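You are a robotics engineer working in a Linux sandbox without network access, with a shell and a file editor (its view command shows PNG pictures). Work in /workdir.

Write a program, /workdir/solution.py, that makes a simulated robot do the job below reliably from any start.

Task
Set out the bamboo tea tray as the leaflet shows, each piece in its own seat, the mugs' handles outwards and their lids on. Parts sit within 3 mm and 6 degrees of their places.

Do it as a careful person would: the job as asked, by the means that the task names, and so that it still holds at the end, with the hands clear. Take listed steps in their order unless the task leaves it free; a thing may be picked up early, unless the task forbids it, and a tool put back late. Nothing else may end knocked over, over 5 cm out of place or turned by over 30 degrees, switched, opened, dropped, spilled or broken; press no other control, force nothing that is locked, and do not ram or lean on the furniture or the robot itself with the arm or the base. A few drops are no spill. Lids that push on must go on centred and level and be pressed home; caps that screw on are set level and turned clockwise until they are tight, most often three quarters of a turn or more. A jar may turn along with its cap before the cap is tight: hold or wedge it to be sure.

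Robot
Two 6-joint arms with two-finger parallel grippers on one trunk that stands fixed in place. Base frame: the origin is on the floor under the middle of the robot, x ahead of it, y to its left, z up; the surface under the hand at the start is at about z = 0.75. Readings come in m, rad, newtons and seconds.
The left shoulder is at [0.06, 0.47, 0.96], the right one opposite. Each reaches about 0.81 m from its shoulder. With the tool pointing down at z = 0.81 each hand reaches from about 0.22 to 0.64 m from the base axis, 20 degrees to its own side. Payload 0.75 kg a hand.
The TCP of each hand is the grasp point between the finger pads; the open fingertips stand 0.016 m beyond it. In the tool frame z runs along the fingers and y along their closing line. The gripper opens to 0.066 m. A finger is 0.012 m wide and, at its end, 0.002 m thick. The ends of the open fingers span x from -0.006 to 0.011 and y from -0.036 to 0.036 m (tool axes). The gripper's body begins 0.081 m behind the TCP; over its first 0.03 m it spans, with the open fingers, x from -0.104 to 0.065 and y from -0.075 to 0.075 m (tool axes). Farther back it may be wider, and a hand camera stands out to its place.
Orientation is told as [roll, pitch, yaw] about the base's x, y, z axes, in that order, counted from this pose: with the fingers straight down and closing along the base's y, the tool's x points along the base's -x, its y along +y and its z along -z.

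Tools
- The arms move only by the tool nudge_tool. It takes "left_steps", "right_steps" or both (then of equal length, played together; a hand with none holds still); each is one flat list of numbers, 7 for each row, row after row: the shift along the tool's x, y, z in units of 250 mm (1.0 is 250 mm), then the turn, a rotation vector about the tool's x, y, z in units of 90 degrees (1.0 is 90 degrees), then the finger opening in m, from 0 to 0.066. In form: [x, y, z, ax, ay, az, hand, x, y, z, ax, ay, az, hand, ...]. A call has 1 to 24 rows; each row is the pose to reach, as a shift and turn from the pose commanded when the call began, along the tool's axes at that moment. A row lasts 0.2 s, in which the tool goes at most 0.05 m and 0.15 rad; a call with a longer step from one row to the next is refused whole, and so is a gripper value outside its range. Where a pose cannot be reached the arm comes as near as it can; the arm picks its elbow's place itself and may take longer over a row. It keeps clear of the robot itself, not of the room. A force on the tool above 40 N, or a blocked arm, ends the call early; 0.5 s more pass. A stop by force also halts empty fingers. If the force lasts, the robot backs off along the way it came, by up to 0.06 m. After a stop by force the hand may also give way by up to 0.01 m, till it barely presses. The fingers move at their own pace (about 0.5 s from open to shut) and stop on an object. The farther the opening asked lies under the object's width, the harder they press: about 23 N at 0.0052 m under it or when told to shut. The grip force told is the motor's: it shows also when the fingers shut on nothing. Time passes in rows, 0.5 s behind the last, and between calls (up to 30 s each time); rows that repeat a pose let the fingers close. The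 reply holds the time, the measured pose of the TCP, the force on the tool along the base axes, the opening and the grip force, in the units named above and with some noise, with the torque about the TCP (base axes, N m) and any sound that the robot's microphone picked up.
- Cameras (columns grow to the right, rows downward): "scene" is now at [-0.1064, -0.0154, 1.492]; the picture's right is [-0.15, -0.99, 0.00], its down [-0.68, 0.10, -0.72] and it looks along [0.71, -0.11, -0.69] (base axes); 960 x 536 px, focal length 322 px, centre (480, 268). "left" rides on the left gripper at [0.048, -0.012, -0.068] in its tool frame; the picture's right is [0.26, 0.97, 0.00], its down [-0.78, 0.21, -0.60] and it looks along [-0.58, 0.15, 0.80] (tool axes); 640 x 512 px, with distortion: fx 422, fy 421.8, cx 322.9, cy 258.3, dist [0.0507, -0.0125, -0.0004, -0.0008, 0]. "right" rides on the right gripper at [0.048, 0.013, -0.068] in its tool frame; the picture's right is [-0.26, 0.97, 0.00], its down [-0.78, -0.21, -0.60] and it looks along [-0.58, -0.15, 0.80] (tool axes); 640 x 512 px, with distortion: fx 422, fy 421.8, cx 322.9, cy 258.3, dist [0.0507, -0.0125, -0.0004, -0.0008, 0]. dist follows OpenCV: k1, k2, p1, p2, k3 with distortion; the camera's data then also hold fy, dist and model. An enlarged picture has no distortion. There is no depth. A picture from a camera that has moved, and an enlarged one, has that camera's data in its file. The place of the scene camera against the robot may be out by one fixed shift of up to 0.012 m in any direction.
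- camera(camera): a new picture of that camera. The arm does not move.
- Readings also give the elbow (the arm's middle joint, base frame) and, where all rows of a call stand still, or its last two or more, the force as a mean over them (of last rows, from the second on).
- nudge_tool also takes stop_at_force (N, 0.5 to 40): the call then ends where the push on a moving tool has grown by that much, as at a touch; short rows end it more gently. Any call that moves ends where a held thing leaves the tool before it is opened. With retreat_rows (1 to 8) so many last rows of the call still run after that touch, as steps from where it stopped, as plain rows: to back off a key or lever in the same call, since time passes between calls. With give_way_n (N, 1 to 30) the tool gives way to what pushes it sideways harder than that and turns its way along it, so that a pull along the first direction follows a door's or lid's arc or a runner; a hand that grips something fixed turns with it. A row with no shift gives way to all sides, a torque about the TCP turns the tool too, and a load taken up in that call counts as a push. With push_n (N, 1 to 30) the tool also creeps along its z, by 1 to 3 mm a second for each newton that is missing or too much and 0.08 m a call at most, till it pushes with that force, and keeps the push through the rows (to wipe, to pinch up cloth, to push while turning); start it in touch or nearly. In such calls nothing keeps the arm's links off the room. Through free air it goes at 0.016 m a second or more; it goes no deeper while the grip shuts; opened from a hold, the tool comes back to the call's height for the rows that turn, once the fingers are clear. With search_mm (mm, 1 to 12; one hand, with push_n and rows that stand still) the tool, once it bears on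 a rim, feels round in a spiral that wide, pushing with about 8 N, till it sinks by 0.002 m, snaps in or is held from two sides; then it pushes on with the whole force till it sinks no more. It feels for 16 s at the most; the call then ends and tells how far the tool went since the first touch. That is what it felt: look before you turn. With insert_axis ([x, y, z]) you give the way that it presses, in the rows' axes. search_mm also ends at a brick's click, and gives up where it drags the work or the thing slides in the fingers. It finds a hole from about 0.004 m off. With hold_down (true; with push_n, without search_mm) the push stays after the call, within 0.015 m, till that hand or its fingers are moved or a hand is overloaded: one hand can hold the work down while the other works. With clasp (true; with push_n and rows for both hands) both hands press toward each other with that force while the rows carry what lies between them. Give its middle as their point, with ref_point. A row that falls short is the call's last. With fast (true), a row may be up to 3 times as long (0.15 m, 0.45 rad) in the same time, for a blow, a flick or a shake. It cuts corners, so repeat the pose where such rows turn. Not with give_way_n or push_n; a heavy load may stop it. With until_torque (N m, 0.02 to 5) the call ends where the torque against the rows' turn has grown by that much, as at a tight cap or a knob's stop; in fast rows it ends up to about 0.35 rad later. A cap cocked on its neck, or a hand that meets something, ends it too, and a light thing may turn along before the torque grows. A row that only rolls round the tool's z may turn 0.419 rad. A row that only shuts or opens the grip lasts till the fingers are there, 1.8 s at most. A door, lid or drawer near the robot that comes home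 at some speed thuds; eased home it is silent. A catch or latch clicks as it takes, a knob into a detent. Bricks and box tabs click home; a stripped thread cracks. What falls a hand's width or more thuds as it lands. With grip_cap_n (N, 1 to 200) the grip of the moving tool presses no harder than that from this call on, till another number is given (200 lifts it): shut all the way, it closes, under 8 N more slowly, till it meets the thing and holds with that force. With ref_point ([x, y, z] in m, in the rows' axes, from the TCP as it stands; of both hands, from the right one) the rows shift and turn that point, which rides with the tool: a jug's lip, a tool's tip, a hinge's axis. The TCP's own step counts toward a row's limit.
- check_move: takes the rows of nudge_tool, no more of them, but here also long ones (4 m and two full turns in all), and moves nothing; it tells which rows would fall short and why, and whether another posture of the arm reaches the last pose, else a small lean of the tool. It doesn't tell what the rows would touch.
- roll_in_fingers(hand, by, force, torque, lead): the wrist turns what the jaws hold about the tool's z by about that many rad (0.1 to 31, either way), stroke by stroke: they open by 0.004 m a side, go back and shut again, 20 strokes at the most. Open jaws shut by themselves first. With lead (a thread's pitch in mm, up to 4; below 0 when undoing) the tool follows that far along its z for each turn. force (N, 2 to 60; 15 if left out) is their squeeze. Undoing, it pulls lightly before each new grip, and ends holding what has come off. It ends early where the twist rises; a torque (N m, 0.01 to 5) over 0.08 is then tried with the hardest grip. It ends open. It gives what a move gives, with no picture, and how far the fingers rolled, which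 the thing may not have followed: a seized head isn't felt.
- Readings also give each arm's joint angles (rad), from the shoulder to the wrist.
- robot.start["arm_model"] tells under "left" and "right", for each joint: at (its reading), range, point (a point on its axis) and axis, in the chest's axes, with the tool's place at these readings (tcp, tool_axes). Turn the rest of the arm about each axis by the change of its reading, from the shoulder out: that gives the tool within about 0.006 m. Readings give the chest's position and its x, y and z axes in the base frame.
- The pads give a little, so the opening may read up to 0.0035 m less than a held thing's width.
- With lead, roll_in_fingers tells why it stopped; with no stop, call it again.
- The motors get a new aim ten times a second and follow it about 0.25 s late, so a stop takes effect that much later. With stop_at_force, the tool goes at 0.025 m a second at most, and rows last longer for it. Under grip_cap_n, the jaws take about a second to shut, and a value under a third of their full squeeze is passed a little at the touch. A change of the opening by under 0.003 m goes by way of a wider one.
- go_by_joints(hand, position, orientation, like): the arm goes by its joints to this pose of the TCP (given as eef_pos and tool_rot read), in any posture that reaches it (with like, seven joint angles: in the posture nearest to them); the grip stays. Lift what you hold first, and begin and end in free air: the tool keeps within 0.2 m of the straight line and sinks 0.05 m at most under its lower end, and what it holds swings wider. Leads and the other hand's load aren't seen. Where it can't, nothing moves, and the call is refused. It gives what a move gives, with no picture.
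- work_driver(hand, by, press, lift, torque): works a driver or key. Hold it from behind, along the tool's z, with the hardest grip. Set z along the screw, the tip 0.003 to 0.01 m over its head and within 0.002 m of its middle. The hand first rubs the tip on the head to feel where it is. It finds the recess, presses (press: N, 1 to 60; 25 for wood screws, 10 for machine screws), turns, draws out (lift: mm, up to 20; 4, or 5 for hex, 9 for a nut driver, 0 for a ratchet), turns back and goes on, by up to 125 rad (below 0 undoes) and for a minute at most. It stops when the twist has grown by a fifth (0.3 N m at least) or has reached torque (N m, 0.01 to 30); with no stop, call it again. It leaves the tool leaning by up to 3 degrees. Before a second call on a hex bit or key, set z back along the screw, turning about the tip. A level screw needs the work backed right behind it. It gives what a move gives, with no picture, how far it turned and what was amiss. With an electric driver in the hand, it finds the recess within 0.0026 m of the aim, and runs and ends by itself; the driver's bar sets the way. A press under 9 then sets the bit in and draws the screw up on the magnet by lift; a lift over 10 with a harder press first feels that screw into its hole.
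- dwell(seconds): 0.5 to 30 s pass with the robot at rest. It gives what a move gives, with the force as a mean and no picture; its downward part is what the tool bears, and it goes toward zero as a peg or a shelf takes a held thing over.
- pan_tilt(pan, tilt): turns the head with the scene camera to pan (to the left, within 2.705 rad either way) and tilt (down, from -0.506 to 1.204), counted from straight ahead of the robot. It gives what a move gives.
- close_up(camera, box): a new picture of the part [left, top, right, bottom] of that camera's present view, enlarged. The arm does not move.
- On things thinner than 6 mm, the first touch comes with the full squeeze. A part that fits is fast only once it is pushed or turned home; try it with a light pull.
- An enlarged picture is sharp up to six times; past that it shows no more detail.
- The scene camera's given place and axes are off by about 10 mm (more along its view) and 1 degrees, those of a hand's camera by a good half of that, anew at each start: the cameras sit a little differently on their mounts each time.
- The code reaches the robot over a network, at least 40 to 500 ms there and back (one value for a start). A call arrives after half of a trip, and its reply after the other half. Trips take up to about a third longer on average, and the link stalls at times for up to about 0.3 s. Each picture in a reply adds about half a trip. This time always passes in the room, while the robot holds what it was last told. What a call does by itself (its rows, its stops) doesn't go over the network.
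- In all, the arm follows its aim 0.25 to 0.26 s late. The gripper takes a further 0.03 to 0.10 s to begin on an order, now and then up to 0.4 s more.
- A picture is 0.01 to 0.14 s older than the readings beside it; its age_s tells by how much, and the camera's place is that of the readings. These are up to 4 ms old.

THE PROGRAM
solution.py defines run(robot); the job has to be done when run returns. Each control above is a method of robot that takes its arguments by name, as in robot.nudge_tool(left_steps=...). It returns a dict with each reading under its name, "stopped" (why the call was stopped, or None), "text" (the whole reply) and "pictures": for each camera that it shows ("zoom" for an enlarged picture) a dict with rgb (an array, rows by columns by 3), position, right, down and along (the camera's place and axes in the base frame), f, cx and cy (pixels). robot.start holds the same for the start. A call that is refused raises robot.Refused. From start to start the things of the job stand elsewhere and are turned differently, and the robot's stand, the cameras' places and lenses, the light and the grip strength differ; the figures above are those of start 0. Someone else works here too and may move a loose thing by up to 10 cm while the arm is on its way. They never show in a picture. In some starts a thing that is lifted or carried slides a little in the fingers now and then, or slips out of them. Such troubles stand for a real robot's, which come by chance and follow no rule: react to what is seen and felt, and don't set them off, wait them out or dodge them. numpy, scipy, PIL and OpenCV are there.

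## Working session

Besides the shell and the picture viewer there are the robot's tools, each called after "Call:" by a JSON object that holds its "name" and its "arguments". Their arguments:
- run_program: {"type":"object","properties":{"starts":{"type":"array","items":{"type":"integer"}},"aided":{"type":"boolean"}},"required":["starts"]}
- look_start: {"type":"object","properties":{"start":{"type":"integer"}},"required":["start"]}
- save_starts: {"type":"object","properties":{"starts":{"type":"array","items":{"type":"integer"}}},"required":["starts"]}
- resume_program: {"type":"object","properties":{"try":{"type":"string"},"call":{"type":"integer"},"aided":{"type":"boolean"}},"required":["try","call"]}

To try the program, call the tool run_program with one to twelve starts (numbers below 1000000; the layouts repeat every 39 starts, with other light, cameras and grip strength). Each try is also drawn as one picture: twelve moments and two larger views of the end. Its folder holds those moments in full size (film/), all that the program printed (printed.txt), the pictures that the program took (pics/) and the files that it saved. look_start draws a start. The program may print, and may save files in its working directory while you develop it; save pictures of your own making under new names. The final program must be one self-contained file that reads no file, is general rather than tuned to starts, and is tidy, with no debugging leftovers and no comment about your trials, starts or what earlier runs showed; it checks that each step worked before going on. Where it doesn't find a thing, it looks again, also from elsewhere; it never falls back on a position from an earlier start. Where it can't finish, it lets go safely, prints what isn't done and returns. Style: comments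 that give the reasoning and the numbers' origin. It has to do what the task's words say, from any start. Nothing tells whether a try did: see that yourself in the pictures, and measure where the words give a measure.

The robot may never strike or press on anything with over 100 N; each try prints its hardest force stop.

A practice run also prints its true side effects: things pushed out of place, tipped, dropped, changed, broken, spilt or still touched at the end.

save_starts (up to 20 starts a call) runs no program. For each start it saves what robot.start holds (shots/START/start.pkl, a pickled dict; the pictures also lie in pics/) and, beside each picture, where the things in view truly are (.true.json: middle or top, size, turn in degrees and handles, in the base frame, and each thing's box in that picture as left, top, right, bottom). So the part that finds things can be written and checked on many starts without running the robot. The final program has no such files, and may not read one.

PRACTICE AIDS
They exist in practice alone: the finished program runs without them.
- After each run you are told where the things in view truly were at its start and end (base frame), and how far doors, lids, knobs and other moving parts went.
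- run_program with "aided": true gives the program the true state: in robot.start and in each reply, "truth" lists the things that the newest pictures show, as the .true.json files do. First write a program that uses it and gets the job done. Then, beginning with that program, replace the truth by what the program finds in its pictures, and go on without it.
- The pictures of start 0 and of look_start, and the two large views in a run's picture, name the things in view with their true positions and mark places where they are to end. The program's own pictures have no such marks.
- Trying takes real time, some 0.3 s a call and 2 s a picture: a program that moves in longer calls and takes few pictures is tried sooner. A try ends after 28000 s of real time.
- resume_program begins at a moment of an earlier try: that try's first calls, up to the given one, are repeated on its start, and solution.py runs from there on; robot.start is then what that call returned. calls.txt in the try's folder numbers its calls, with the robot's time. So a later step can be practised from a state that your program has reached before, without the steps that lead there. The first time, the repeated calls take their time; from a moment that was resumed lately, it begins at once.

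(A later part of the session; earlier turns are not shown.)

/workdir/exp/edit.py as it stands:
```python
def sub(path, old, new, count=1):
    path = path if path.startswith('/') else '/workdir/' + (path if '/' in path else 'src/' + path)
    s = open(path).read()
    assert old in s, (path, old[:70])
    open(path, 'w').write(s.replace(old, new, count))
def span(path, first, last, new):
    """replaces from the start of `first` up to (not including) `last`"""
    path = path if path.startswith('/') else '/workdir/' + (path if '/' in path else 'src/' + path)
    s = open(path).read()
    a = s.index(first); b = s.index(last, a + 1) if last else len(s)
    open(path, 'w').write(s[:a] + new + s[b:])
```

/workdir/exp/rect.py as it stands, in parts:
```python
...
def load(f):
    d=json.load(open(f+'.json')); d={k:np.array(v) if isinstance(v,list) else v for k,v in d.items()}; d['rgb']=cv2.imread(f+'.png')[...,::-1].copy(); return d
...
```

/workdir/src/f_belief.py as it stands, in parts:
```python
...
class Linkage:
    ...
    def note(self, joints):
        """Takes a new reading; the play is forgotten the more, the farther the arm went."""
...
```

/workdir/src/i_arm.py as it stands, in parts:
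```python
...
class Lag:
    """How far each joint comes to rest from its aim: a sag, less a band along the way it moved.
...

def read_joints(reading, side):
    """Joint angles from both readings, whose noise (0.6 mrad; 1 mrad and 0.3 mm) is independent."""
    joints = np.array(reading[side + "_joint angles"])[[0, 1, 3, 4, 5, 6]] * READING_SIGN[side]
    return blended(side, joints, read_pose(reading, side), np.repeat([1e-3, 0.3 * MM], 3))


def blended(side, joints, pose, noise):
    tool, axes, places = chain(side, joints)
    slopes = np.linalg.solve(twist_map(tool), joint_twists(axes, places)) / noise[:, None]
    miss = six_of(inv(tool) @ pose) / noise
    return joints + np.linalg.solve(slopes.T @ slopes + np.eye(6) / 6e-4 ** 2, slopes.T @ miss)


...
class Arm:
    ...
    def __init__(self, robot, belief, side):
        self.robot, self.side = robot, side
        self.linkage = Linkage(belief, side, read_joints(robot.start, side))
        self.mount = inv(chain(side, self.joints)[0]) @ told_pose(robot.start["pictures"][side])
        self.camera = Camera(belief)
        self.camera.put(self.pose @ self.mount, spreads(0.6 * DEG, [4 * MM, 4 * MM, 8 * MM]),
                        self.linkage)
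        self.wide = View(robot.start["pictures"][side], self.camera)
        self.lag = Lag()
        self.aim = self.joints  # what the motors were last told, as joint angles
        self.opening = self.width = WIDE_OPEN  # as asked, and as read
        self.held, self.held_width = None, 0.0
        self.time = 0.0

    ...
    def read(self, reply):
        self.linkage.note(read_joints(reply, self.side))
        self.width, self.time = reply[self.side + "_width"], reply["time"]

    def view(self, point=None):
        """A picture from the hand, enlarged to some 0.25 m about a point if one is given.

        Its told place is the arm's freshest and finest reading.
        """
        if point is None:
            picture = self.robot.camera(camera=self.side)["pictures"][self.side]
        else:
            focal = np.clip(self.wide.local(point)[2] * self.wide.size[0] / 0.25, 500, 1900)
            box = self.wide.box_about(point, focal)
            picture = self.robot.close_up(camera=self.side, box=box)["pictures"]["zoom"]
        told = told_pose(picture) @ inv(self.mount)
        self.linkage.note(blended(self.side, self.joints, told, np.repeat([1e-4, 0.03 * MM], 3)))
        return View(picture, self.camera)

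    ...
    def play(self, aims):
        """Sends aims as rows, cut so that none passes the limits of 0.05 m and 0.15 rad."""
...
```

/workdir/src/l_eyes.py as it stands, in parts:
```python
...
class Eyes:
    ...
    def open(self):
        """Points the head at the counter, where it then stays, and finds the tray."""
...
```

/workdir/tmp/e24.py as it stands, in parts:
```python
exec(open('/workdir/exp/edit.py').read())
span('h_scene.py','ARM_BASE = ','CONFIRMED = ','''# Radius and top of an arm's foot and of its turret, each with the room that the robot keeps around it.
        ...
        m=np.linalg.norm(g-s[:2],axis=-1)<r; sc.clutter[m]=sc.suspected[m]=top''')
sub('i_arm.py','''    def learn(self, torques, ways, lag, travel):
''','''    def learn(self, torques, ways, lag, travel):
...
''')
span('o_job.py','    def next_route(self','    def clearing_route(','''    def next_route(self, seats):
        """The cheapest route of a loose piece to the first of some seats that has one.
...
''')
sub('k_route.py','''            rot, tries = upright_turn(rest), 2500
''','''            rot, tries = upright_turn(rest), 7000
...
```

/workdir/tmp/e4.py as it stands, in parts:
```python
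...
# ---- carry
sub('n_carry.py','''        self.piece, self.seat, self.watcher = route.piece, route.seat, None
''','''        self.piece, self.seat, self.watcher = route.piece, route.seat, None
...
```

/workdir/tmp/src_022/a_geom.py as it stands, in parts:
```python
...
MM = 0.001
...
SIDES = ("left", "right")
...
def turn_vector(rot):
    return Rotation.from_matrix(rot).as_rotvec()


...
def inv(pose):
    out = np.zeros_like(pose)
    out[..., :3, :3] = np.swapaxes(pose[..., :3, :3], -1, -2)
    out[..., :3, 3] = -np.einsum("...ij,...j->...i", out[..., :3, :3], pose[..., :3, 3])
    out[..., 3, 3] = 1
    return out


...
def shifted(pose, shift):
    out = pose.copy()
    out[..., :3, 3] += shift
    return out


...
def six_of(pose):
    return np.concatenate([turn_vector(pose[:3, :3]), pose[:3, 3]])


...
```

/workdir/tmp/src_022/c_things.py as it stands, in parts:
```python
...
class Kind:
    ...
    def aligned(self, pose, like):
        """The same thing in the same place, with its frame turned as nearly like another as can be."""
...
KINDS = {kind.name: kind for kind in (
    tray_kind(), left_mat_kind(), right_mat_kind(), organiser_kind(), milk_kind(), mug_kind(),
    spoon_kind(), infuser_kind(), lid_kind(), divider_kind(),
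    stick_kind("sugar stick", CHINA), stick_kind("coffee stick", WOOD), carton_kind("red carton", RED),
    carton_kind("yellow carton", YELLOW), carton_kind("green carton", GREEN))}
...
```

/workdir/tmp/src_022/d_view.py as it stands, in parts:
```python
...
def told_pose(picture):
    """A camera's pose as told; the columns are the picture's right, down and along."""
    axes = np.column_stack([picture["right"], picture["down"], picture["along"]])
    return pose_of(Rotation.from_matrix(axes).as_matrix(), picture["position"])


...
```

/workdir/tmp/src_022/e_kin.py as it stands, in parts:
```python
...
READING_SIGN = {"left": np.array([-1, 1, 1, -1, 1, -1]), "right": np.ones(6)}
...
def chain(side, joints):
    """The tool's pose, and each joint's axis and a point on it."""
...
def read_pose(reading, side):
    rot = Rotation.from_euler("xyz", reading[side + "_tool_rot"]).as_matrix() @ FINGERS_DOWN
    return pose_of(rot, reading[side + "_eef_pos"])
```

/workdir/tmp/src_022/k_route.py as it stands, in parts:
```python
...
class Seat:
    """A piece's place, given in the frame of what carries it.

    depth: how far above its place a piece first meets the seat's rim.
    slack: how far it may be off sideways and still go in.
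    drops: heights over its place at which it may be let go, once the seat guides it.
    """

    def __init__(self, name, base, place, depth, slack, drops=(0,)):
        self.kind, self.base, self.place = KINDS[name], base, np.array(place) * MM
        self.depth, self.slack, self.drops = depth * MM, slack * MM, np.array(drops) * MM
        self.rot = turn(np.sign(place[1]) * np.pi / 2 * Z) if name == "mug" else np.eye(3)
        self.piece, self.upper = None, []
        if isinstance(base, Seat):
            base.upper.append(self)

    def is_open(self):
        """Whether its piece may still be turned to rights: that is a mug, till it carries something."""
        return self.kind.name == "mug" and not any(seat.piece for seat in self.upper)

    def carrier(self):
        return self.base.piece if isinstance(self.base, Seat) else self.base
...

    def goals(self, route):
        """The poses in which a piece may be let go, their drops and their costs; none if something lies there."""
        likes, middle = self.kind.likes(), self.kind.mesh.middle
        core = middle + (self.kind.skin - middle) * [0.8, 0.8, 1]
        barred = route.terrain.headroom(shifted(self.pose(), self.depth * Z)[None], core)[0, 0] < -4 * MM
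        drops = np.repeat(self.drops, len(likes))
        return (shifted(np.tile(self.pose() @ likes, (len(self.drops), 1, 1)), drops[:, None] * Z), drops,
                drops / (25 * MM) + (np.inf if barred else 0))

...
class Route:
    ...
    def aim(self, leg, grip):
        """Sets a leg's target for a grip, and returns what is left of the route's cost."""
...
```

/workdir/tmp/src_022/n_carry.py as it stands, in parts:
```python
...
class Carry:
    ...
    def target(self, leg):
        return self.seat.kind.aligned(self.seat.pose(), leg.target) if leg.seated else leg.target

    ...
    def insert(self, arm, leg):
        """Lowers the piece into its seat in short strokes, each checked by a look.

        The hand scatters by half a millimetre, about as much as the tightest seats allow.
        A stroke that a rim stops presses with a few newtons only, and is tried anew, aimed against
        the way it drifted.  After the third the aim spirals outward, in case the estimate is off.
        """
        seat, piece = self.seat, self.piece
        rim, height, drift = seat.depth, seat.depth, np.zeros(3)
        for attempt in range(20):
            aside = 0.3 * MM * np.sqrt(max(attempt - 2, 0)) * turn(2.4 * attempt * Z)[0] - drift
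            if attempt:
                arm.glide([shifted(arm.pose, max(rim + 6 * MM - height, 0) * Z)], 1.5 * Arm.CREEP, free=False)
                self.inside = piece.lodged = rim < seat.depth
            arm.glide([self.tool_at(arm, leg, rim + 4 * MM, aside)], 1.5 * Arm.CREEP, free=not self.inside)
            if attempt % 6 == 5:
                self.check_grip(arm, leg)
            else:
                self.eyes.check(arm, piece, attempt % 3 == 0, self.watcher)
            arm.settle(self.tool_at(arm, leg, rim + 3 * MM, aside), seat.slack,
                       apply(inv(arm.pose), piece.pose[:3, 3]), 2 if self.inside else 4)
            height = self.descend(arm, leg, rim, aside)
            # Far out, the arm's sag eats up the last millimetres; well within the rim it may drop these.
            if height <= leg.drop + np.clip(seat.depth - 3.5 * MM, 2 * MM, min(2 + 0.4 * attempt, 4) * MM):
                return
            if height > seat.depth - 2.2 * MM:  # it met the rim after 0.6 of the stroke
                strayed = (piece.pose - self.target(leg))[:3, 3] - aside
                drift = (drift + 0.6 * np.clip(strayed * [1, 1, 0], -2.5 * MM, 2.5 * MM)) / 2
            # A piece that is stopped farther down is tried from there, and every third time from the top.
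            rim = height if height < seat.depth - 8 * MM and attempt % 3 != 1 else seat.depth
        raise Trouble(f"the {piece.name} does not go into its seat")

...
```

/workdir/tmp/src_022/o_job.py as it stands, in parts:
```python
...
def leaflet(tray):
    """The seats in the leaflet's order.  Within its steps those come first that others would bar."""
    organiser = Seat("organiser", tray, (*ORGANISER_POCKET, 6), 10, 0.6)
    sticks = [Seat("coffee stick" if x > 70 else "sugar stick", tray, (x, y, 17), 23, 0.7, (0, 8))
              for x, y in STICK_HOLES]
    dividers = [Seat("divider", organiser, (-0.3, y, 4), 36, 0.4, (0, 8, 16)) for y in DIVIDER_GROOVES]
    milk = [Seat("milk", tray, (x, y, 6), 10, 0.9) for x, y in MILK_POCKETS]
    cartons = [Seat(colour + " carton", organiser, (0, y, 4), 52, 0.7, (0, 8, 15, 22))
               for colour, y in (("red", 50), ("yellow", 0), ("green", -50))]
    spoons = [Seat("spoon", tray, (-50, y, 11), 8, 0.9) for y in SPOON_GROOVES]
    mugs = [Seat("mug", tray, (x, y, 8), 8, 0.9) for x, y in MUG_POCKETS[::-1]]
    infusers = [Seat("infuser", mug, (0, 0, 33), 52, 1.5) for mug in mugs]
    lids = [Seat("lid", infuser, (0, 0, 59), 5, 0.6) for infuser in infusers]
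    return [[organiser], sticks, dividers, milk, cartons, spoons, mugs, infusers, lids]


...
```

```bash
cd /workdir && cat > tmp/t30.py <<'E'
exec(open('/workdir/exp/state.py').read())
np.set_printoptions(precision=1)
def walk(o):
    if isinstance(o,dict):
        if 'left_joint angles' in o: yield o
        else:
            for v in o.values(): yield from walk(v)
    elif isinstance(o,(list,tuple)):
        for v in o: yield from walk(v)
for f in sorted(glob.glob('/workdir/runs/*/act.pkl')+glob.glob('/workdir/runs/*/log.pkl')+glob.glob('/workdir/runs/*/dither.pkl')):
    try: R=list(walk(pickle.load(open(f,'rb'))))
    except Exception as e: print(f,e); continue
    for side in SIDES:
        if not R: continue
        Q=np.array([np.array(r[side+'_joint angles'])[[0,1,3,4,5,6]]*READING_SIGN[side] for r in R])
        E=np.array([six_of(inv(chain(side,q)[0])@read_pose(r,side)) for q,r in zip(Q,R)])*1e3
        print(f[14:],side,len(R),'q6',Q[:,5].min().round(1),Q[:,5].max().round(1),'mean',E.mean(0),'sd',E.std(0))
M={s:[] for s in SIDES}
for f in sorted(glob.glob('/workdir/shots/*/start.pkl')):
    st=pickle.load(open(f,'rb'))
    for side in SIDES: M[side].append(inv(chain(side,read_joints(st,side))[0])@told_pose(st['pictures'][side]))
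for s in SIDES:
    E=np.array([six_of(m@inv(M[s][0])) for m in M[s]])*1e3; print(s,len(E),E.std(0),np.abs(E-E.mean(0)).max(0))
E
python3 tmp/t30.py
```

```text
003_start2/log.pkl left 50 q6 -0.9 -0.3 mean [ 0.6 -0.7 -1.2  0.1 -0.1 -0. ] sd [0.8 0.9 0.9 0.2 0.1 0.2]
003_start2/log.pkl right 50 q6 0.8 1.0 mean [ 0.1 -1.7  0.9 -0.1 -0.  -0.2] sd [1.1 1.  0.8 0.2 0.2 0.4]
004_start18/log.pkl left 42 q6 -1.1 1.5 mean [ 0.8 -1.1 -1.1 -0.  -0.1 -0. ] sd [0.8 0.9 0.9 0.2 0.2 0.3]
004_start18/log.pkl right 42 q6 -1.7 1.1 mean [ 0.1 -0.7  0.7  0.  -0.1  0. ] sd [0.9 0.9 0.8 0.2 0.3 0.2]
004_start2/log.pkl left 40 q6 -1.0 1.3 mean [-0.4 -0.9 -0.8 -0.1  0.1 -0.1] sd [0.8 0.7 1.1 0.2 0.2 0.2]
004_start2/log.pkl right 40 q6 -1.7 1.1 mean [ 0.2 -0.7  1.  -0.1  0.1  0. ] sd [1.1 1.1 1.  0.2 0.2 0.3]
004_start9/log.pkl left 40 q6 -1.1 1.1 mean [-0.2 -0.9 -0.6 -0.1 -0.  -0.1] sd [0.9 1.1 0.7 0.2 0.2 0.2]
004_start9/log.pkl right 40 q6 -1.7 1.1 mean [ 0.  -0.8  0.5 -0.   0.  -0.1] sd [1.  1.1 1.2 0.3 0.3 0.3]
005_start15/log.pkl left 123 q6 -1.0 0.5 mean [-0.   0.4 -0.7  0.4  0.1  0.3] sd [0.9 0.6 0.5 0.2 0.1 0.2]
005_start15/log.pkl right 123 q6 -1.9 2.4 mean [ 0.  -0.8  0.9 -0.  -0.  -0.1] sd [0.9 1.1 1.  0.3 0.3 0.3]
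005_start2/log.pkl left 123 q6 -0.9 0.5 mean [ 1.  -1.  -1.4 -0.1  0.1  0. ] sd [0.8 0.6 0.6 0.1 0.1 0.1]
005_start2/log.pkl right 123 q6 -1.9 2.4 mean [ 0.  -0.6  0.6  0.   0.  -0. ] sd [0.8 1.1 0.9 0.3 0.3 0.3]
005_start3/log.pkl left 123 q6 -1.0 0.5 mean [-0.  -0.7 -0.4 -0.1 -0.1 -0. ] sd [0.5 0.9 0.8 0.2 0.1 0.1]
005_start3/log.pkl right 123 q6 -2.0 2.3 mean [ 0.1 -1.1  0.9 -0.1 -0.1 -0.1] sd [0.9 1.1 1.  0.3 0.3 0.4]
006_start1/log.pkl left 140 q6 0.5 0.5 mean [ 0.9 -0.2 -1.2 -0.1 -0.1  0.2] sd [0.7 0.8 1.  0.1 0.1 0.2]
006_start1/log.pkl right 140 q6 -1.6 1.2 mean [-0.  -0.8  0.8 -0.1 -0.1 -0.1] sd [1.  1.  1.2 0.3 0.3 0.3]
006_start4/log.pkl left 140 q6 0.5 0.5 mean [-0.2 -0.  -0.7 -0.1  0.1  0.2] sd [0.5 1.  0.6 0.2 0.1 0.2]
006_start4/log.pkl right 140 q6 -1.0 1.1 mean [-0.  -0.9  0.7 -0.1  0.1 -0.1] sd [0.9 1.1 1.1 0.3 0.3 0.3]
left 22 [0.7 1.  0.8 0.7 0.6 0.2] [1.7 1.8 1.8 1.2 1.  0.4]
right 22 [0.5 1.2 0.8 1.4 0.5 1.8] [0.8 2.3 1.6 6.2 1.5 8.3]
```

```bash
cd /workdir && python3 - <<'E'
import pickle,numpy as np
for r in ('005_start2','004_start2'):
    d=pickle.load(open('/workdir/runs/%s/log.pkl'%r,'rb'))
    print(type(d),len(d))
    for e in d[:7]:
        print([ (type(x).__name__, x if isinstance(x,str) else list(x.keys()) if isinstance(x,dict) else '') for x in e] if not isinstance(e,dict) else list(e.keys()))
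E
cat > tmp/t31.py <<'E'
exec(open('/workdir/exp/state.py').read())
np.set_printoptions(precision=1)
for f in sorted(glob.glob('/workdir/shots/*/start.pkl')):
    st=pickle.load(open(f,'rb'))
    print(f.split('/')[-2],*[(inv(chain(side,read_joints(st,side))[0])@told_pose(st['pictures'][side]))[:3,3]*1e3 for side in SIDES],*[(inv(read_pose(st,side))@told_pose(st['pictures'][side]))[:3,3]*1e3 for side in SIDES],[st['pictures'][s].get('age_s') for s in SIDES])
E
python3 tmp/t31.py
```

```text
<class 'list'> 164
[('str', 'start'), ('dict', []), ('dict', ['stopped', 'text', 'time', 'left_eef_pos', 'left_tool_rot', 'left_wrist_force', 'left_torque', 'left_width', 'left_grip_force', 'left_joint angles', 'left_elbow', 'right_eef_pos', 'right_tool_rot', 'right_wrist_force', 'right_torque', 'right_width', 'right_grip_force', 'right_joint angles', 'right_elbow', 'chest position', 'chest axes', 'head pan, tilt', 'truth', 'pictures', 'arm_model']), ('int', '')]
[('str', 'go_by_joints'), ('dict', ['hand', 'position', 'orientation', 'tag']), ('dict', ['stopped', 'text', 'time', 'left_eef_pos', 'left_tool_rot', 'left_wrist_force', 'left_torque', 'left_width', 'left_grip_force', 'left_joint angles', 'left_elbow', 'right_eef_pos', 'right_tool_rot', 'right_wrist_force', 'right_torque', 'right_width', 'right_grip_force', 'right_joint angles', 'right_elbow', 'chest position', 'chest axes', 'head pan, tilt', 'truth', 'pictures']), ('float', '')]
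[('str', 'go_by_joints'), ('dict', ['hand', 'position', 'orientation', 'tag']), ('dict', ['stopped', 'text', 'time', 'left_eef_pos', 'left_tool_rot', 'left_wrist_force', 'left_torque', 'left_width', 'left_grip_force', 'left_joint angles', 'left_elbow', 'right_eef_pos', 'right_tool_rot', 'right_wrist_force', 'right_torque', 'right_width', 'right_grip_force', 'right_joint angles', 'right_elbow', 'chest position', 'chest axes', 'head pan, tilt', 'truth', 'pictures']), ('float', '')]
[('str', 'pan_tilt'), ('dict', ['pan', 'tilt', 'tag']), ('dict', ['stopped', 'text', 'time', 'left_eef_pos', 'left_tool_rot', 'left_wrist_force', 'left_torque', 'left_width', 'left_grip_force', 'left_joint angles', 'left_elbow', 'right_eef_pos', 'right_tool_rot', 'right_wrist_force', 'right_torque', 'right_width', 'right_grip_force', 'right_joint angles', 'right_elbow', 'chest position', 'chest axes', 'head pan, tilt', 'truth', 'pictures']), ('float', '')]
[('str', 'camera'), ('dict', ['camera', 'tag']), ('dict', ['stopped', 'text', 'taken', 'truth', 'pictures']), ('float', '')]
[('str', 'close_up'), ('dict', ['camera', 'box', 'tag']), ('dict', ['stopped', 'text', '4.00 times; it has an f, cx and cy of its own', 'truth', 'pictures']), ('float', '')]
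[('str', 'close_up'), ('dict', ['camera', 'box', 'tag']), ('dict', ['stopped', 'text', '4.00 times; it has an f, cx and cy of its own', 'truth', 'pictures']), ('float', '')]
<class 'list'> 81
[('str', 'start'), ('dict', []), ('dict', ['stopped', 'text', 'time', 'left_eef_pos', 'left_tool_rot', 'left_wrist_force', 'left_torque', 'left_width', 'left_grip_force', 'left_joint angles', 'left_elbow', 'right_eef_pos', 'right_tool_rot', 'right_wrist_force', 'right_torque', 'right_width', 'right_grip_force', 'right_joint angles', 'right_elbow', 'chest position', 'chest axes', 'head pan, tilt', 'truth', 'pictures', 'arm_model']), ('int', '')]
[('str', 'go_by_joints'), ('dict', ['hand', 'position', 'orientation', 'tag']), ('dict', ['stopped', 'text', 'time', 'left_eef_pos', 'left_tool_rot', 'left_wrist_force', 'left_torque', 'left_width', 'left_grip_force', 'left_joint angles', 'left_elbow', 'right_eef_pos', 'right_tool_rot', 'right_wrist_force', 'right_torque', 'right_width', 'right_grip_force', 'right_joint angles', 'right_elbow', 'chest position', 'chest axes', 'head pan, tilt', 'truth', 'pictures']), ('float', '')]
[('str', 'go_by_joints'), ('dict', ['hand', 'position', 'orientation', 'tag']), ('dict', ['stopped', 'text', 'time', 'left_eef_pos', 'left_tool_rot', 'left_wrist_force', 'left_torque', 'left_width', 'left_grip_force', 'left_joint angles', 'left_elbow', 'right_eef_pos', 'right_tool_rot', 'right_wrist_force', 'right_torque', 'right_width', 'right_grip_force', 'right_joint angles', 'right_elbow', 'chest position', 'chest axes', 'head pan, tilt', 'truth', 'pictures']), ('float', '')]
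[('str', 'pan_tilt'), ('dict', ['pan', 'tilt', 'tag']), ('dict', ['stopped', 'text', 'time', 'left_eef_pos', 'left_tool_rot', 'left_wrist_force', 'left_torque', 'left_width', 'left_grip_force', 'left_joint angles', 'left_elbow', 'right_eef_pos', 'right_tool_rot', 'right_wrist_force', 'right_torque', 'right_width', 'right_grip_force', 'right_joint angles', 'right_elbow', 'chest position', 'chest axes', 'head pan, tilt', 'truth', 'pictures']), ('float', '')]
[('str', 'camera'), ('dict', ['camera', 'tag']), ('dict', ['stopped', 'text', 'taken', 'truth', 'pictures']), ('float', '')]
[('str', 'close_up'), ('dict', ['camera', 'box', 'tag']), ('dict', ['stopped', 'text', '6.00 times; it has an f, cx and cy of its own', 'truth', 'pictures']), ('float', '')]
[('str', 'close_up'), ('dict', ['camera', 'box', 'tag']), ('dict', ['stopped', 'text', '6.00 times; it has an f, cx and cy of its own', 'truth', 'pictures']), ('float', '')]
0 [ 47.  -12.7 -68. ] [ 47.8  12.3 -66.8] [ 47.  -12.6 -68.1] [ 48.   12.1 -66.9] [0.034, 0.039]
1 [ 48.1 -12.3 -68. ] [ 41.   10.9 -58.2] [ 48.  -12.1 -68.1] [ 40.8  11.1 -58.3] [0.091, 0.073]
10 [ 48.7 -12.1 -68.2] [ 47.1  13.  -66.8] [ 48.6 -12.3 -68.1] [ 46.9  13.  -66.8] [0.03, 0.04]
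11 [ 46.4 -12.6 -68.1] [ 48.4  11.9 -66.6] [ 46.6 -12.6 -67.9] [ 48.   12.  -66.7] [0.129, 0.124]
12 [ 47.7 -12.  -67.7] [ 47.3  12.4 -67. ] [ 47.8 -11.7 -67.8] [ 47.   12.4 -67. ] [0.046, 0.04]
13 [ 47.3 -13.4 -68.2] [ 48.4  12.8 -66.3] [ 47.1 -13.4 -68.2] [ 48.3  12.8 -66.3] [0.018, 0.03]
14 [ 46.8 -13.1 -68.3] [ 48.1  12.3 -66.9] [ 46.8 -12.8 -68.1] [ 47.9  12.5 -67.1] [0.038, 0.016]
15 [ 46.8 -11.8 -68.2] [ 47.1  11.9 -66.8] [ 46.8 -12.  -68.1] [ 47.1  12.2 -67. ] [0.121, 0.113]
16 [ 47.8 -12.  -68.4] [ 47.1  12.5 -66.9] [ 47.7 -12.  -68.1] [ 46.8  12.2 -67.1] [0.036, 0.04]
17 [ 48.4 -12.6 -67.9] [ 47.5  13.1 -66.9] [ 47.9 -12.6 -67.9] [ 47.3  13.1 -67.1] [0.046, 0.038]
18 [ 47.4 -11.6 -68.4] [ 47.3  12.1 -66.9] [ 47.3 -11.5 -68.2] [ 47.1  12.2 -66.8] [0.034, 0.034]
19 [ 48.2 -12.9 -67.8] [ 47.6  13.1 -67.1] [ 48.3 -13.  -67.8] [ 47.6  13.  -67.1] [0.025, 0.016]
2 [ 48.7 -12.4 -68. ] [ 46.9  12.9 -66.4] [ 48.6 -12.2 -68.1] [ 46.7  12.7 -66.6] [0.022, 0.023]
3 [ 48.3 -11.9 -67.6] [ 47.   12.9 -66.8] [ 48.2 -11.7 -67.9] [ 47.   12.9 -66.8] [0.03, 0.021]
38 [ 46.5 -12.1 -67.9] [ 47.9  12.  -66.7] [ 46.5 -12.3 -67.8] [ 47.7  12.  -66.9] [0.013, 0.033]
4 [ 47.9 -13.  -68.1] [ 47.9  12.6 -67. ] [ 48.1 -12.9 -67.9] [ 47.9  12.8 -67. ] [0.016, 0.045]
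5 [ 47.3 -13.4 -68.1] [ 48.2  12.7 -67. ] [ 47.1 -13.2 -68.1] [ 48.4  12.6 -67. ] [0.042, 0.046]
6 [ 46.8 -13.1 -67.8] [ 48.3  12.4 -67.1] [ 46.8 -13.  -68.1] [ 48.1  12.4 -67.2] [0.072, 0.082]
7 [ 48.4 -12.8 -68.1] [ 47.2  13.1 -66.4] [ 48.4 -13.  -68.3] [ 47.4  13.  -66.6] [0.089, 0.081]
77 [ 47.5 -13.4 -68. ] [ 47.8  12.6 -67.2] [ 47.3 -13.4 -67.9] [ 47.8  13.  -67.1] [0.024, 0.046]
8 [ 46.9 -11.5 -68. ] [ 47.3  11.9 -66.5] [ 47.2 -11.8 -67.8] [ 47.2  11.8 -66.6] [0.048, 0.044]
9 [ 46.5 -12.6 -68.3] [ 48.1  12.3 -66.7] [ 46.3 -12.4 -68.1] [ 47.8  12.1 -66.7] [0.02, 0.023]
```

```bash
cd /workdir && cat > tmp/t32.py <<'E'
exec(open('/workdir/exp/state.py').read())
np.set_printoptions(precision=1)
for r in ('005_start2','005_start3','004_start9'):
    d=pickle.load(open('/workdir/runs/%s/log.pkl'%r,'rb')); last=None; print(r)
    for e in d:
        rep=e[2]
        if not isinstance(rep,dict): continue
        if 'left_eef_pos' in rep: last=rep
        for side in ('right',):
            p=rep.get('pictures',{}).get(side)
            if p and 'position' in p:
                q=read_joints(last,side); T=chain(side,q)[0]; m=inv(T)@told_pose(p)
                print('  ',e[0][:6],side,'yaw %.1f'%np.arctan2(T[1,0],T[0,0]),'q',q,m[:3,3]*1e3)
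E
python3 tmp/t32.py | head -120
```

```text
005_start2
   start right yaw -3.1 q [ 1.   0.2  1.3 -0.   1.7  1. ] [ 46.9  12.9 -66.4]
   camera right yaw -0.7 q [ 0.7  0.6  1.1 -0.   1.2 -1.7] [ 47.6  11.  -66.3]
   camera right yaw 2.2 q [ 1.   0.3  1.7 -0.2  0.7  2. ] [ 47.8  12.8 -66.4]
   camera right yaw -2.5 q [ 1.   0.4  1.5 -0.   1.2  0.4] [ 46.9  12.7 -66.7]
   camera right yaw 3.1 q [0.9 0.  1.9 0.2 1.  0.8] [ 47.   12.4 -66.3]
   camera right yaw 3.1 q [1.  0.7 1.  0.  1.5 1. ] [ 46.7  13.2 -66.7]
   camera right yaw 2.4 q [0.9 0.3 1.6 0.2 0.9 1.6] [ 47.   12.2 -66.6]
   camera right yaw -2.3 q [ 0.6 -0.2  2.3  0.3  0.8 -0.4] [ 47.6  12.3 -66.5]
   camera right yaw -1.3 q [ 0.7  0.3  1.6  0.   1.2 -1.1] [ 46.8  11.9 -66.6]
   camera right yaw -0.7 q [ 0.6  0.6  1.1  0.   1.5 -1.9] [ 48.2  11.1 -66.9]
   camera right yaw 2.2 q [0.7 0.5 1.3 0.4 1.2 1.6] [ 47.   12.8 -66.7]
   camera right yaw 2.7 q [ 1.   0.3  1.6 -0.1  1.1  1.5] [ 47.3  11.7 -65.5]
   camera right yaw 2.1 q [ 0.9  0.6  1.2 -0.   1.3  1.9] [ 47.9  13.7 -66.7]
   camera right yaw 2.4 q [0.8 0.6 1.1 0.  1.3 1.6] [ 47.8  12.8 -66.4]
   camera right yaw -2.9 q [ 1.2  0.4  1.7 -0.2  1.   1. ] [ 47.9  11.9 -65.8]
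   camera right yaw -3.0 q [ 1.   0.1  2.  -0.   0.9  0.9] [ 47.4  12.4 -66.7]
   camera right yaw -2.4 q [ 0.9  0.3  1.7 -0.1  1.1  0.2] [ 46.3  12.1 -66.5]
   camera right yaw -1.4 q [ 0.9  0.3  1.7 -0.3  1.  -0.7] [ 47.5  12.2 -66.3]
   camera right yaw -1.1 q [ 0.5  0.6  1.2  0.   1.3 -1.6] [ 47.4  11.5 -66.1]
   camera right yaw -2.4 q [0.9 0.4 1.6 0.  1.2 0.2] [ 46.9  12.4 -66.8]
   camera right yaw -2.4 q [0.9 0.4 1.6 0.  1.2 0.2] [ 46.7  12.4 -66.7]
   camera right yaw -2.4 q [0.9 0.4 1.6 0.  1.2 0.2] [ 46.7  12.5 -66.8]
   camera right yaw -2.4 q [0.9 0.4 1.6 0.  1.2 0.2] [ 47.3  12.8 -66.7]
   camera right yaw -2.4 q [0.9 0.4 1.6 0.  1.2 0.2] [ 47.2  12.8 -66.5]
   camera right yaw -2.4 q [0.9 0.4 1.6 0.  1.2 0.2] [ 47.3  12.7 -66.7]
005_start3
   start right yaw 3.1 q [0.3 0.2 1.5 0.  1.4 0.3] [ 47.   12.9 -66.8]
   camera right yaw -0.7 q [ 0.6  0.7  1.1 -0.   1.2 -1.8] [ 47.5  12.  -66.7]
   camera right yaw 2.2 q [ 0.8  0.3  1.7 -0.   0.7  1.8] [ 47.2  12.3 -66.6]
   camera right yaw -2.5 q [ 0.9  0.4  1.6 -0.   1.2  0.3] [ 46.8  12.4 -66.7]
   camera right yaw -3.1 q [0.6 0.  1.9 0.3 1.1 0.5] [ 47.5  12.1 -66.9]
   camera right yaw 3.1 q [0.8 0.6 1.1 0.  1.5 0.9] [ 47.1  13.  -66.6]
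   camera right yaw 2.4 q [0.8 0.3 1.7 0.3 0.9 1.4] [ 47.2  12.1 -67.1]
   camera right yaw -2.3 q [ 0.3 -0.1  2.2  0.3  0.9 -0.7] [ 47.6  11.8 -66.8]
   camera right yaw -1.3 q [ 0.5  0.3  1.5  0.   1.3 -1.3] [ 47.9  11.6 -66.6]
   camera right yaw -0.7 q [ 0.5  0.6  1.   0.   1.5 -2. ] [ 48.3  12.2 -67. ]
   camera right yaw 2.2 q [0.6 0.5 1.2 0.4 1.2 1.4] [ 46.7  12.8 -67. ]
   camera right yaw 2.7 q [ 0.9  0.3  1.7 -0.1  1.1  1.4] [ 47.5  12.3 -66.4]
   camera right yaw 2.1 q [ 0.8  0.6  1.2 -0.   1.3  1.8] [ 47.8  13.6 -67. ]
   camera right yaw 2.4 q [0.7 0.6 1.1 0.1 1.3 1.5] [ 47.4  13.3 -66.3]
   camera right yaw -2.9 q [ 1.   0.3  1.8 -0.2  0.9  0.9] [ 47.6  12.1 -66.4]
   camera right yaw -3.0 q [0.8 0.1 2.  0.  0.9 0.7] [ 48.   11.9 -66.9]
   camera right yaw -2.4 q [ 0.7  0.3  1.7 -0.1  1.1  0. ] [ 46.7  11.9 -66.5]
   camera right yaw -1.4 q [ 0.7  0.3  1.8 -0.3  0.9 -0.9] [ 47.9  12.1 -66.6]
   camera right yaw -1.1 q [ 0.4  0.7  1.1  0.   1.4 -1.7] [ 48.1  11.3 -66.3]
   camera right yaw -2.4 q [ 0.7  0.4  1.6  0.   1.2 -0. ] [ 47.   12.1 -66.6]
   camera right yaw -2.4 q [ 0.7  0.4  1.6  0.   1.2 -0. ] [ 46.8  12.3 -66.6]
   camera right yaw -2.4 q [ 0.7  0.4  1.6  0.   1.2 -0. ] [ 46.9  12.4 -66.7]
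   camera right yaw -2.4 q [ 0.7  0.4  1.6  0.   1.2 -0. ] [ 47.1  12.2 -66.6]
   camera right yaw -2.4 q [ 0.7  0.4  1.6  0.   1.2 -0. ] [ 47.   12.1 -66.3]
   camera right yaw -2.4 q [ 0.7  0.4  1.6  0.   1.2 -0. ] [ 47.3  12.4 -66.9]
004_start9
   start right yaw -3.1 q [ 0.9  0.1  1.4 -0.   1.6  0.9] [ 48.1  12.3 -66.7]
   camera right yaw 3.1 q [1.1 0.6 1.  0.  1.5 1.1] [ 47.8  11.9 -66.8]
   camera right yaw -2.4 q [0.9 0.4 1.5 0.  1.3 0.1] [ 48.5  12.1 -66.7]
   camera right yaw -1.7 q [ 0.8  0.4  1.5 -0.   1.3 -0.6] [ 48.6  12.5 -66.8]
   camera right yaw -2.8 q [ 1.1  0.4  1.7 -0.3  0.8  1. ] [ 48.8  12.2 -66.6]
   camera right yaw -2.4 q [ 0.8  0.7  1.1 -0.   1.3  0.1] [ 48.3  12.9 -66.9]
   camera right yaw -2.1 q [ 0.7  0.4  1.9  0.3  0.5 -0.6] [ 49.   12.6 -67.1]
   camera right yaw -2.4 q [0.9 0.7 1.2 0.  1.2 0.2] [ 48.1  12.3 -66.7]
   camera right yaw -2.4 q [0.9 0.7 1.2 0.  1.2 0.2] [ 47.9  12.3 -66.6]
   camera right yaw -2.4 q [0.9 0.7 1.2 0.  1.2 0.2] [ 48.2  12.5 -66.8]
   camera right yaw -2.4 q [ 0.9  0.7  1.2 -0.   1.2  0.2] [ 48.3  12.6 -66.7]
   camera right yaw -2.4 q [ 0.9  0.7  1.2 -0.   1.2  0.2] [ 48.3  12.7 -66.7]
   camera right yaw -3.1 q [ 0.3  0.5  1.6 -0.   1.1  0.3] [ 48.1  11.7 -67. ]
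   camera right yaw -1.9 q [ 0.1  0.5  1.6  0.   1.1 -1.1] [ 47.8  12.7 -66.6]
   camera right yaw -3.0 q [ 0.6  0.2  2.1 -0.   0.9  0.4] [ 48.2  12.3 -66.7]
   camera right yaw -1.7 q [ 0.4  0.2  2.1 -0.   0.9 -1. ] [ 47.8  13.2 -66.7]
   camera right yaw -2.8 q [ 0.5 -0.2  2.4  0.   0.9  0.2] [ 47.8  12.6 -66.7]
```

```bash
cd /workdir && cat > tmp/t32.py <<'E'
exec(open('/workdir/exp/state.py').read())
np.set_printoptions(precision=2)
for f in sorted(glob.glob('/workdir/runs/*/log.pkl')):
    d=pickle.load(open(f,'rb'))
    for side in SIDES:
        last=None; A=[];G=[]; mount=None; R=[]; P=[]
        for e in d:
            rep=e[2]
            if not isinstance(rep,dict): continue
            if 'left_eef_pos' in rep: last=rep
            p=rep.get('pictures',{}).get(side)
            if p and 'position' in p and last:
                q=read_joints(last,side); T=chain(side,q)[0]; last=None
                if mount is None: mount=inv(T)@told_pose(p)
                U=told_pose(p)@inv(mount)
                G.append((U-T)[:3,3]*1e3); A.append(np.hstack([np.eye(3),T[:3,:3]])); R.append(turn_vector(U[:3,:3]@T[:3,:3].T)*1e3)
        if len(G)<6: continue
        A=np.vstack(A); G=np.concatenate(G); x=np.linalg.solve(A.T@A+0.1*np.eye(6),A.T@G)
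        print(f[14:-8],side,len(G)//3,'b,m',x,'before',np.sqrt((G.reshape(-1,3)**2).mean(0)),'after',(G-A@x).reshape(-1,3).std(0),'mount',mount[:3,3]*1e3+x[3:],'rot',np.mean(R,0),np.std(R,0))
E
python3 tmp/t32.py
```

```text
004_start18 left 15 b,m [ 0.15  0.99 -0.32  0.35 -0.88  0.04] before [0.63 0.73 0.43] after [0.2  0.22 0.22] mount [ 47.78 -12.49 -68.31] rot [ 0.96 -0.86 -0.01] [0.48 1.13 1.1 ]
004_start18 right 17 b,m [ 0.55 -0.38 -0.69  0.61  0.39 -0.48] before [0.28 0.57 0.32] after [0.23 0.19 0.18] mount [ 47.86  12.51 -67.34] rot [-0.99  0.24 -0.09] [0.7  0.72 1.21]
004_start2 left 13 b,m [-1.06  0.07  0.3  -0.97 -0.06  0.44] before [0.68 0.75 0.27] after [0.35 0.41 0.21] mount [ 47.74 -12.44 -67.6 ] rot [0.84 0.03 1.03] [0.8  0.89 2.7 ]
004_start2 right 17 b,m [ 0.44  0.45 -0.94  0.7  -0.33 -1.17] before [0.41 0.42 0.29] after [0.2  0.29 0.2 ] mount [ 47.57  12.53 -67.59] rot [ 0.08 -0.25 -0.06] [0.47 1.04 1.06]
004_start9 left 13 b,m [ 1.01  0.09 -0.17  1.   -0.08  0.1 ] before [0.49 0.78 0.41] after [0.25 0.3  0.21] mount [ 47.49 -12.7  -68.16] rot [ 0.44  0.14 -0.49] [1.11 0.44 0.69]
004_start9 right 17 b,m [-0.3  -0.44 -0.95 -0.26  0.27 -0.95] before [0.4  0.35 0.14] after [0.21 0.28 0.15] mount [ 47.8   12.55 -67.64] rot [-0.9   0.08  0.08] [0.74 0.83 0.94]
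005_start15 right 25 b,m [ 0.11 -0.45 -0.9   0.38  0.63 -0.86] before [0.58 0.54 0.22] after [0.28 0.24 0.2 ] mount [ 47.48  12.49 -67.71] rot [0.67 0.   1.81] [0.93 0.83 1.83]
005_start2 right 25 b,m [ 0.53  0.51 -1.14  0.77 -0.47 -1.24] before [0.72 0.54 0.29] after [0.37 0.37 0.23] mount [ 47.64  12.39 -67.66] rot [ 0.06 -0.33  1.52] [1.17 1.63 2.5 ]
005_start3 right 25 b,m [ 0.69  0.2  -1.6   0.92 -0.5  -1.45] before [0.81 0.68 0.29] after [0.32 0.3  0.19] mount [ 47.88  12.37 -68.24] rot [-0.44  0.37 -0.74] [1.66 1.52 1.74]Traceback (most recent call last):
  File "/workdir/tmp/t32.py", line 8, in <module>
    rep=e[2]
        ~^^^
KeyError: 2
```

```bash
cd /workdir && python3 - <<'E'
exec(open('/workdir/exp/edit.py').read())
sub('i_arm.py','''def read_joints(reading, side):''','''class Discord:
    """How far the tool's place by a hand's picture lies from its place by the readings.

    That is about a millimetre, fixed in the base frame.  The camera's mount is taken from one such
    pair and so has it too, but in the tool's frame.  Both parts are fitted by least squares.
    """

    def __init__(self, pose):
        self.sums = 0.1 * np.eye(6, 7)  # a pair scatters by 0.3 mm, each part by 1 mm
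        self.learn(pose, pose)

    @staticmethod
    def terms(pose):
        return np.hstack([np.eye(3), pose[:3, :3]])

    def at(self, pose):
        return self.terms(pose) @ np.linalg.solve(self.sums[:, :6], self.sums[:, 6])

    def learn(self, pictured, read):
        terms, gap = self.terms(read), (pictured - read)[:3, 3]
        if np.linalg.norm(gap) < 3.5 * MM:  # else the arm has moved in between
            self.sums += terms.T @ np.column_stack([terms, gap])


def read_joints(reading, side):''')
sub('i_arm.py','''        self.lag = Lag()
''','''        self.lag, self.discord = Lag(), Discord(self.pose)
        self.just_read = False  # whether the joints are as a reply told them, not as a picture did
''')
sub('i_arm.py','''        self.width, self.time = reply[self.side + "_width"], reply["time"]
''','''        self.width, self.time, self.just_read = reply[self.side + "_width"], reply["time"], True
''')
sub('i_arm.py','''        self.linkage.note(blended(self.side, self.joints, told,''','''        if self.just_read:
            self.discord.learn(told, chain(self.side, self.joints)[0])
        told, self.just_read = shifted(told, -self.discord.at(told)), False
        self.linkage.note(blended(self.side, self.joints, told,''')
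sub('k_route.py','''    drops: heights over its place at which it may be let go, once the seat guides it.
    """

    def __init__(self, name, base, place, depth, slack, drops=(0,)):
        self.kind, self.base, self.place = KINDS[name], base, np.array(place) * MM
        self.depth, self.slack, self.drops = depth * MM, slack * MM, np.array(drops) * MM
''','''    drops: heights over its place at which it may be let go, once the seat guides it.
    within: how near to its place it has to be set, where the seat leaves it some 2 mm of play.
    """

    def __init__(self, name, base, place, depth, slack, drops=(0,), within=np.inf):
        self.kind, self.base, self.place = KINDS[name], base, np.array(place) * MM
        self.depth, self.slack, self.within = depth * MM, slack * MM, within * MM
        self.drops = np.array(drops) * MM
''')
sub('k_route.py','''    def goals(self, route):
        """The poses in which a piece may be let go,''','''    def aim(self):
        """Where to set its piece: in a stack, toward the axis of the mug's pocket, lest the plays add up."""
        pose, lowest = self.pose(), self
        while np.isfinite(self.within) and isinstance(lowest.base, Seat):
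            lowest = lowest.base
        return shifted(pose, np.clip(0.4 * (lowest.pose() - pose)[:3, 3], -0.6 * MM, 0.6 * MM) * [1, 1, 0])

    def goals(self, route):
        """The poses in which a piece may be let go,''')
sub('n_carry.py','self.seat.kind.aligned(self.seat.pose(), leg.target) if','self.seat.kind.aligned(self.seat.aim(), leg.target) if')
span('n_carry.py','''            # Far out, the arm's sag eats''','''            # A piece that is stopped farther down''','''            strayed = (piece.pose - self.target(leg))[:3, 3] * [1, 1, 0]
            # Far out, the arm's sag eats up the last millimetres; well within the rim it may drop these.
            if height <= leg.drop + np.clip(seat.depth - 3.5 * MM, 2 * MM, min(2 + 0.4 * attempt, 4) * MM):
                if np.linalg.norm(strayed) < seat.within + 0.2 * MM * attempt or attempt > 4:
                    return
            elif height > seat.depth - 2.2 * MM:  # it met the rim after 0.6 of the stroke
                drift = (drift + 0.6 * np.clip(strayed - aside, -2.5 * MM, 2.5 * MM)) / 2
''')
sub('n_carry.py','''After the third the aim spirals outward, in case the estimate is off.
''','''After the third the aim spirals outward, in case the estimate is off.
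        A piece that comes down off the middle of a roomy seat is lifted and set anew.
''')
sub('o_job.py','(-50, y, 11), 8, 0.9)','(-50, y, 11), 8, 0.9, within=1.9)')
sub('o_job.py','(x, y, 8), 8, 0.9)','(x, y, 8), 8, 0.7, within=1.2)')
sub('o_job.py','(0, 0, 33), 52, 1.5)','(0, 0, 33), 52, 0.7, within=1.1)')
sub('o_job.py','(0, 0, 59), 5, 0.6)','(0, 0, 59), 5, 0.6, within=1.2)')
E
W=170 sh exp/sum.sh 023_start53 | grep -v "@[1-4]p$" | tail -50
```

```text
c1464 refind_held mug False
c1464 refind_held mug False
c1464 refind_held mug False
c1469 refind_held mug False
c1469 refind_held mug False
c1477 refind_held mug False
c1477 refind_held mug False
c1477 refind_held mug False
c1482 refind_held mug False
c1482 refind_held mug False
c1490 refind_held mug False
c1490 refind_held mug False
c1515 refind_held mug False
c1515 refind_held mug False
c1515 refind_held mug False
c1520 refind_held mug False
c1520 refind_held mug False
c1528 refind_held mug False
c1528 refind_held mug False
c1528 refind_held mug False
c1533 refind_held mug False
c1533 refind_held mug False
c1541 refind_held mug False
c1541 refind_held mug False
c1541 refind_held mug False
c1546 refind_held mug False
c1546 refind_held mug False
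c1559 refind_held mug False
c1559 refind_held mug False
c1567 refind_held mug False
c1567 refind_held mug False
c1567 refind_held mug False
c1572 refind_held mug False
c1572 refind_held mug False
c1572 refind_held mug False
c1572 TROUBLE in put_down the mug is not in the Rhand as thought
c1577 hop R[379 8 907]
c1583 mug [400 0 856] tilt 7 R3 w5 40>47 relay [389 47 766]
c1584 hop R[362 37 868] (..1)
c1633 votes org+7 cof+3 cof+3 sug+3 sug+4 div+2 div+4 mil+6 mil+6 red+6 yel+7 gre+6 spo+6 spo+7 mug+4 mug+0 inf+0 inf+0 lid+3 lid+0 (..1)
c1643 ends mug -0.05 
c1645 ends mug 0.11 
c1647 ends mug 0.23  (..1)
c1709 clearing None.0
c1709 uncovering None (..1)
c1723 seek_in mug False (..2)
c1783 clearing None.0
c1783 uncovering None (..1)
c1798 seek_in mug False (..1)
c1832 END
```

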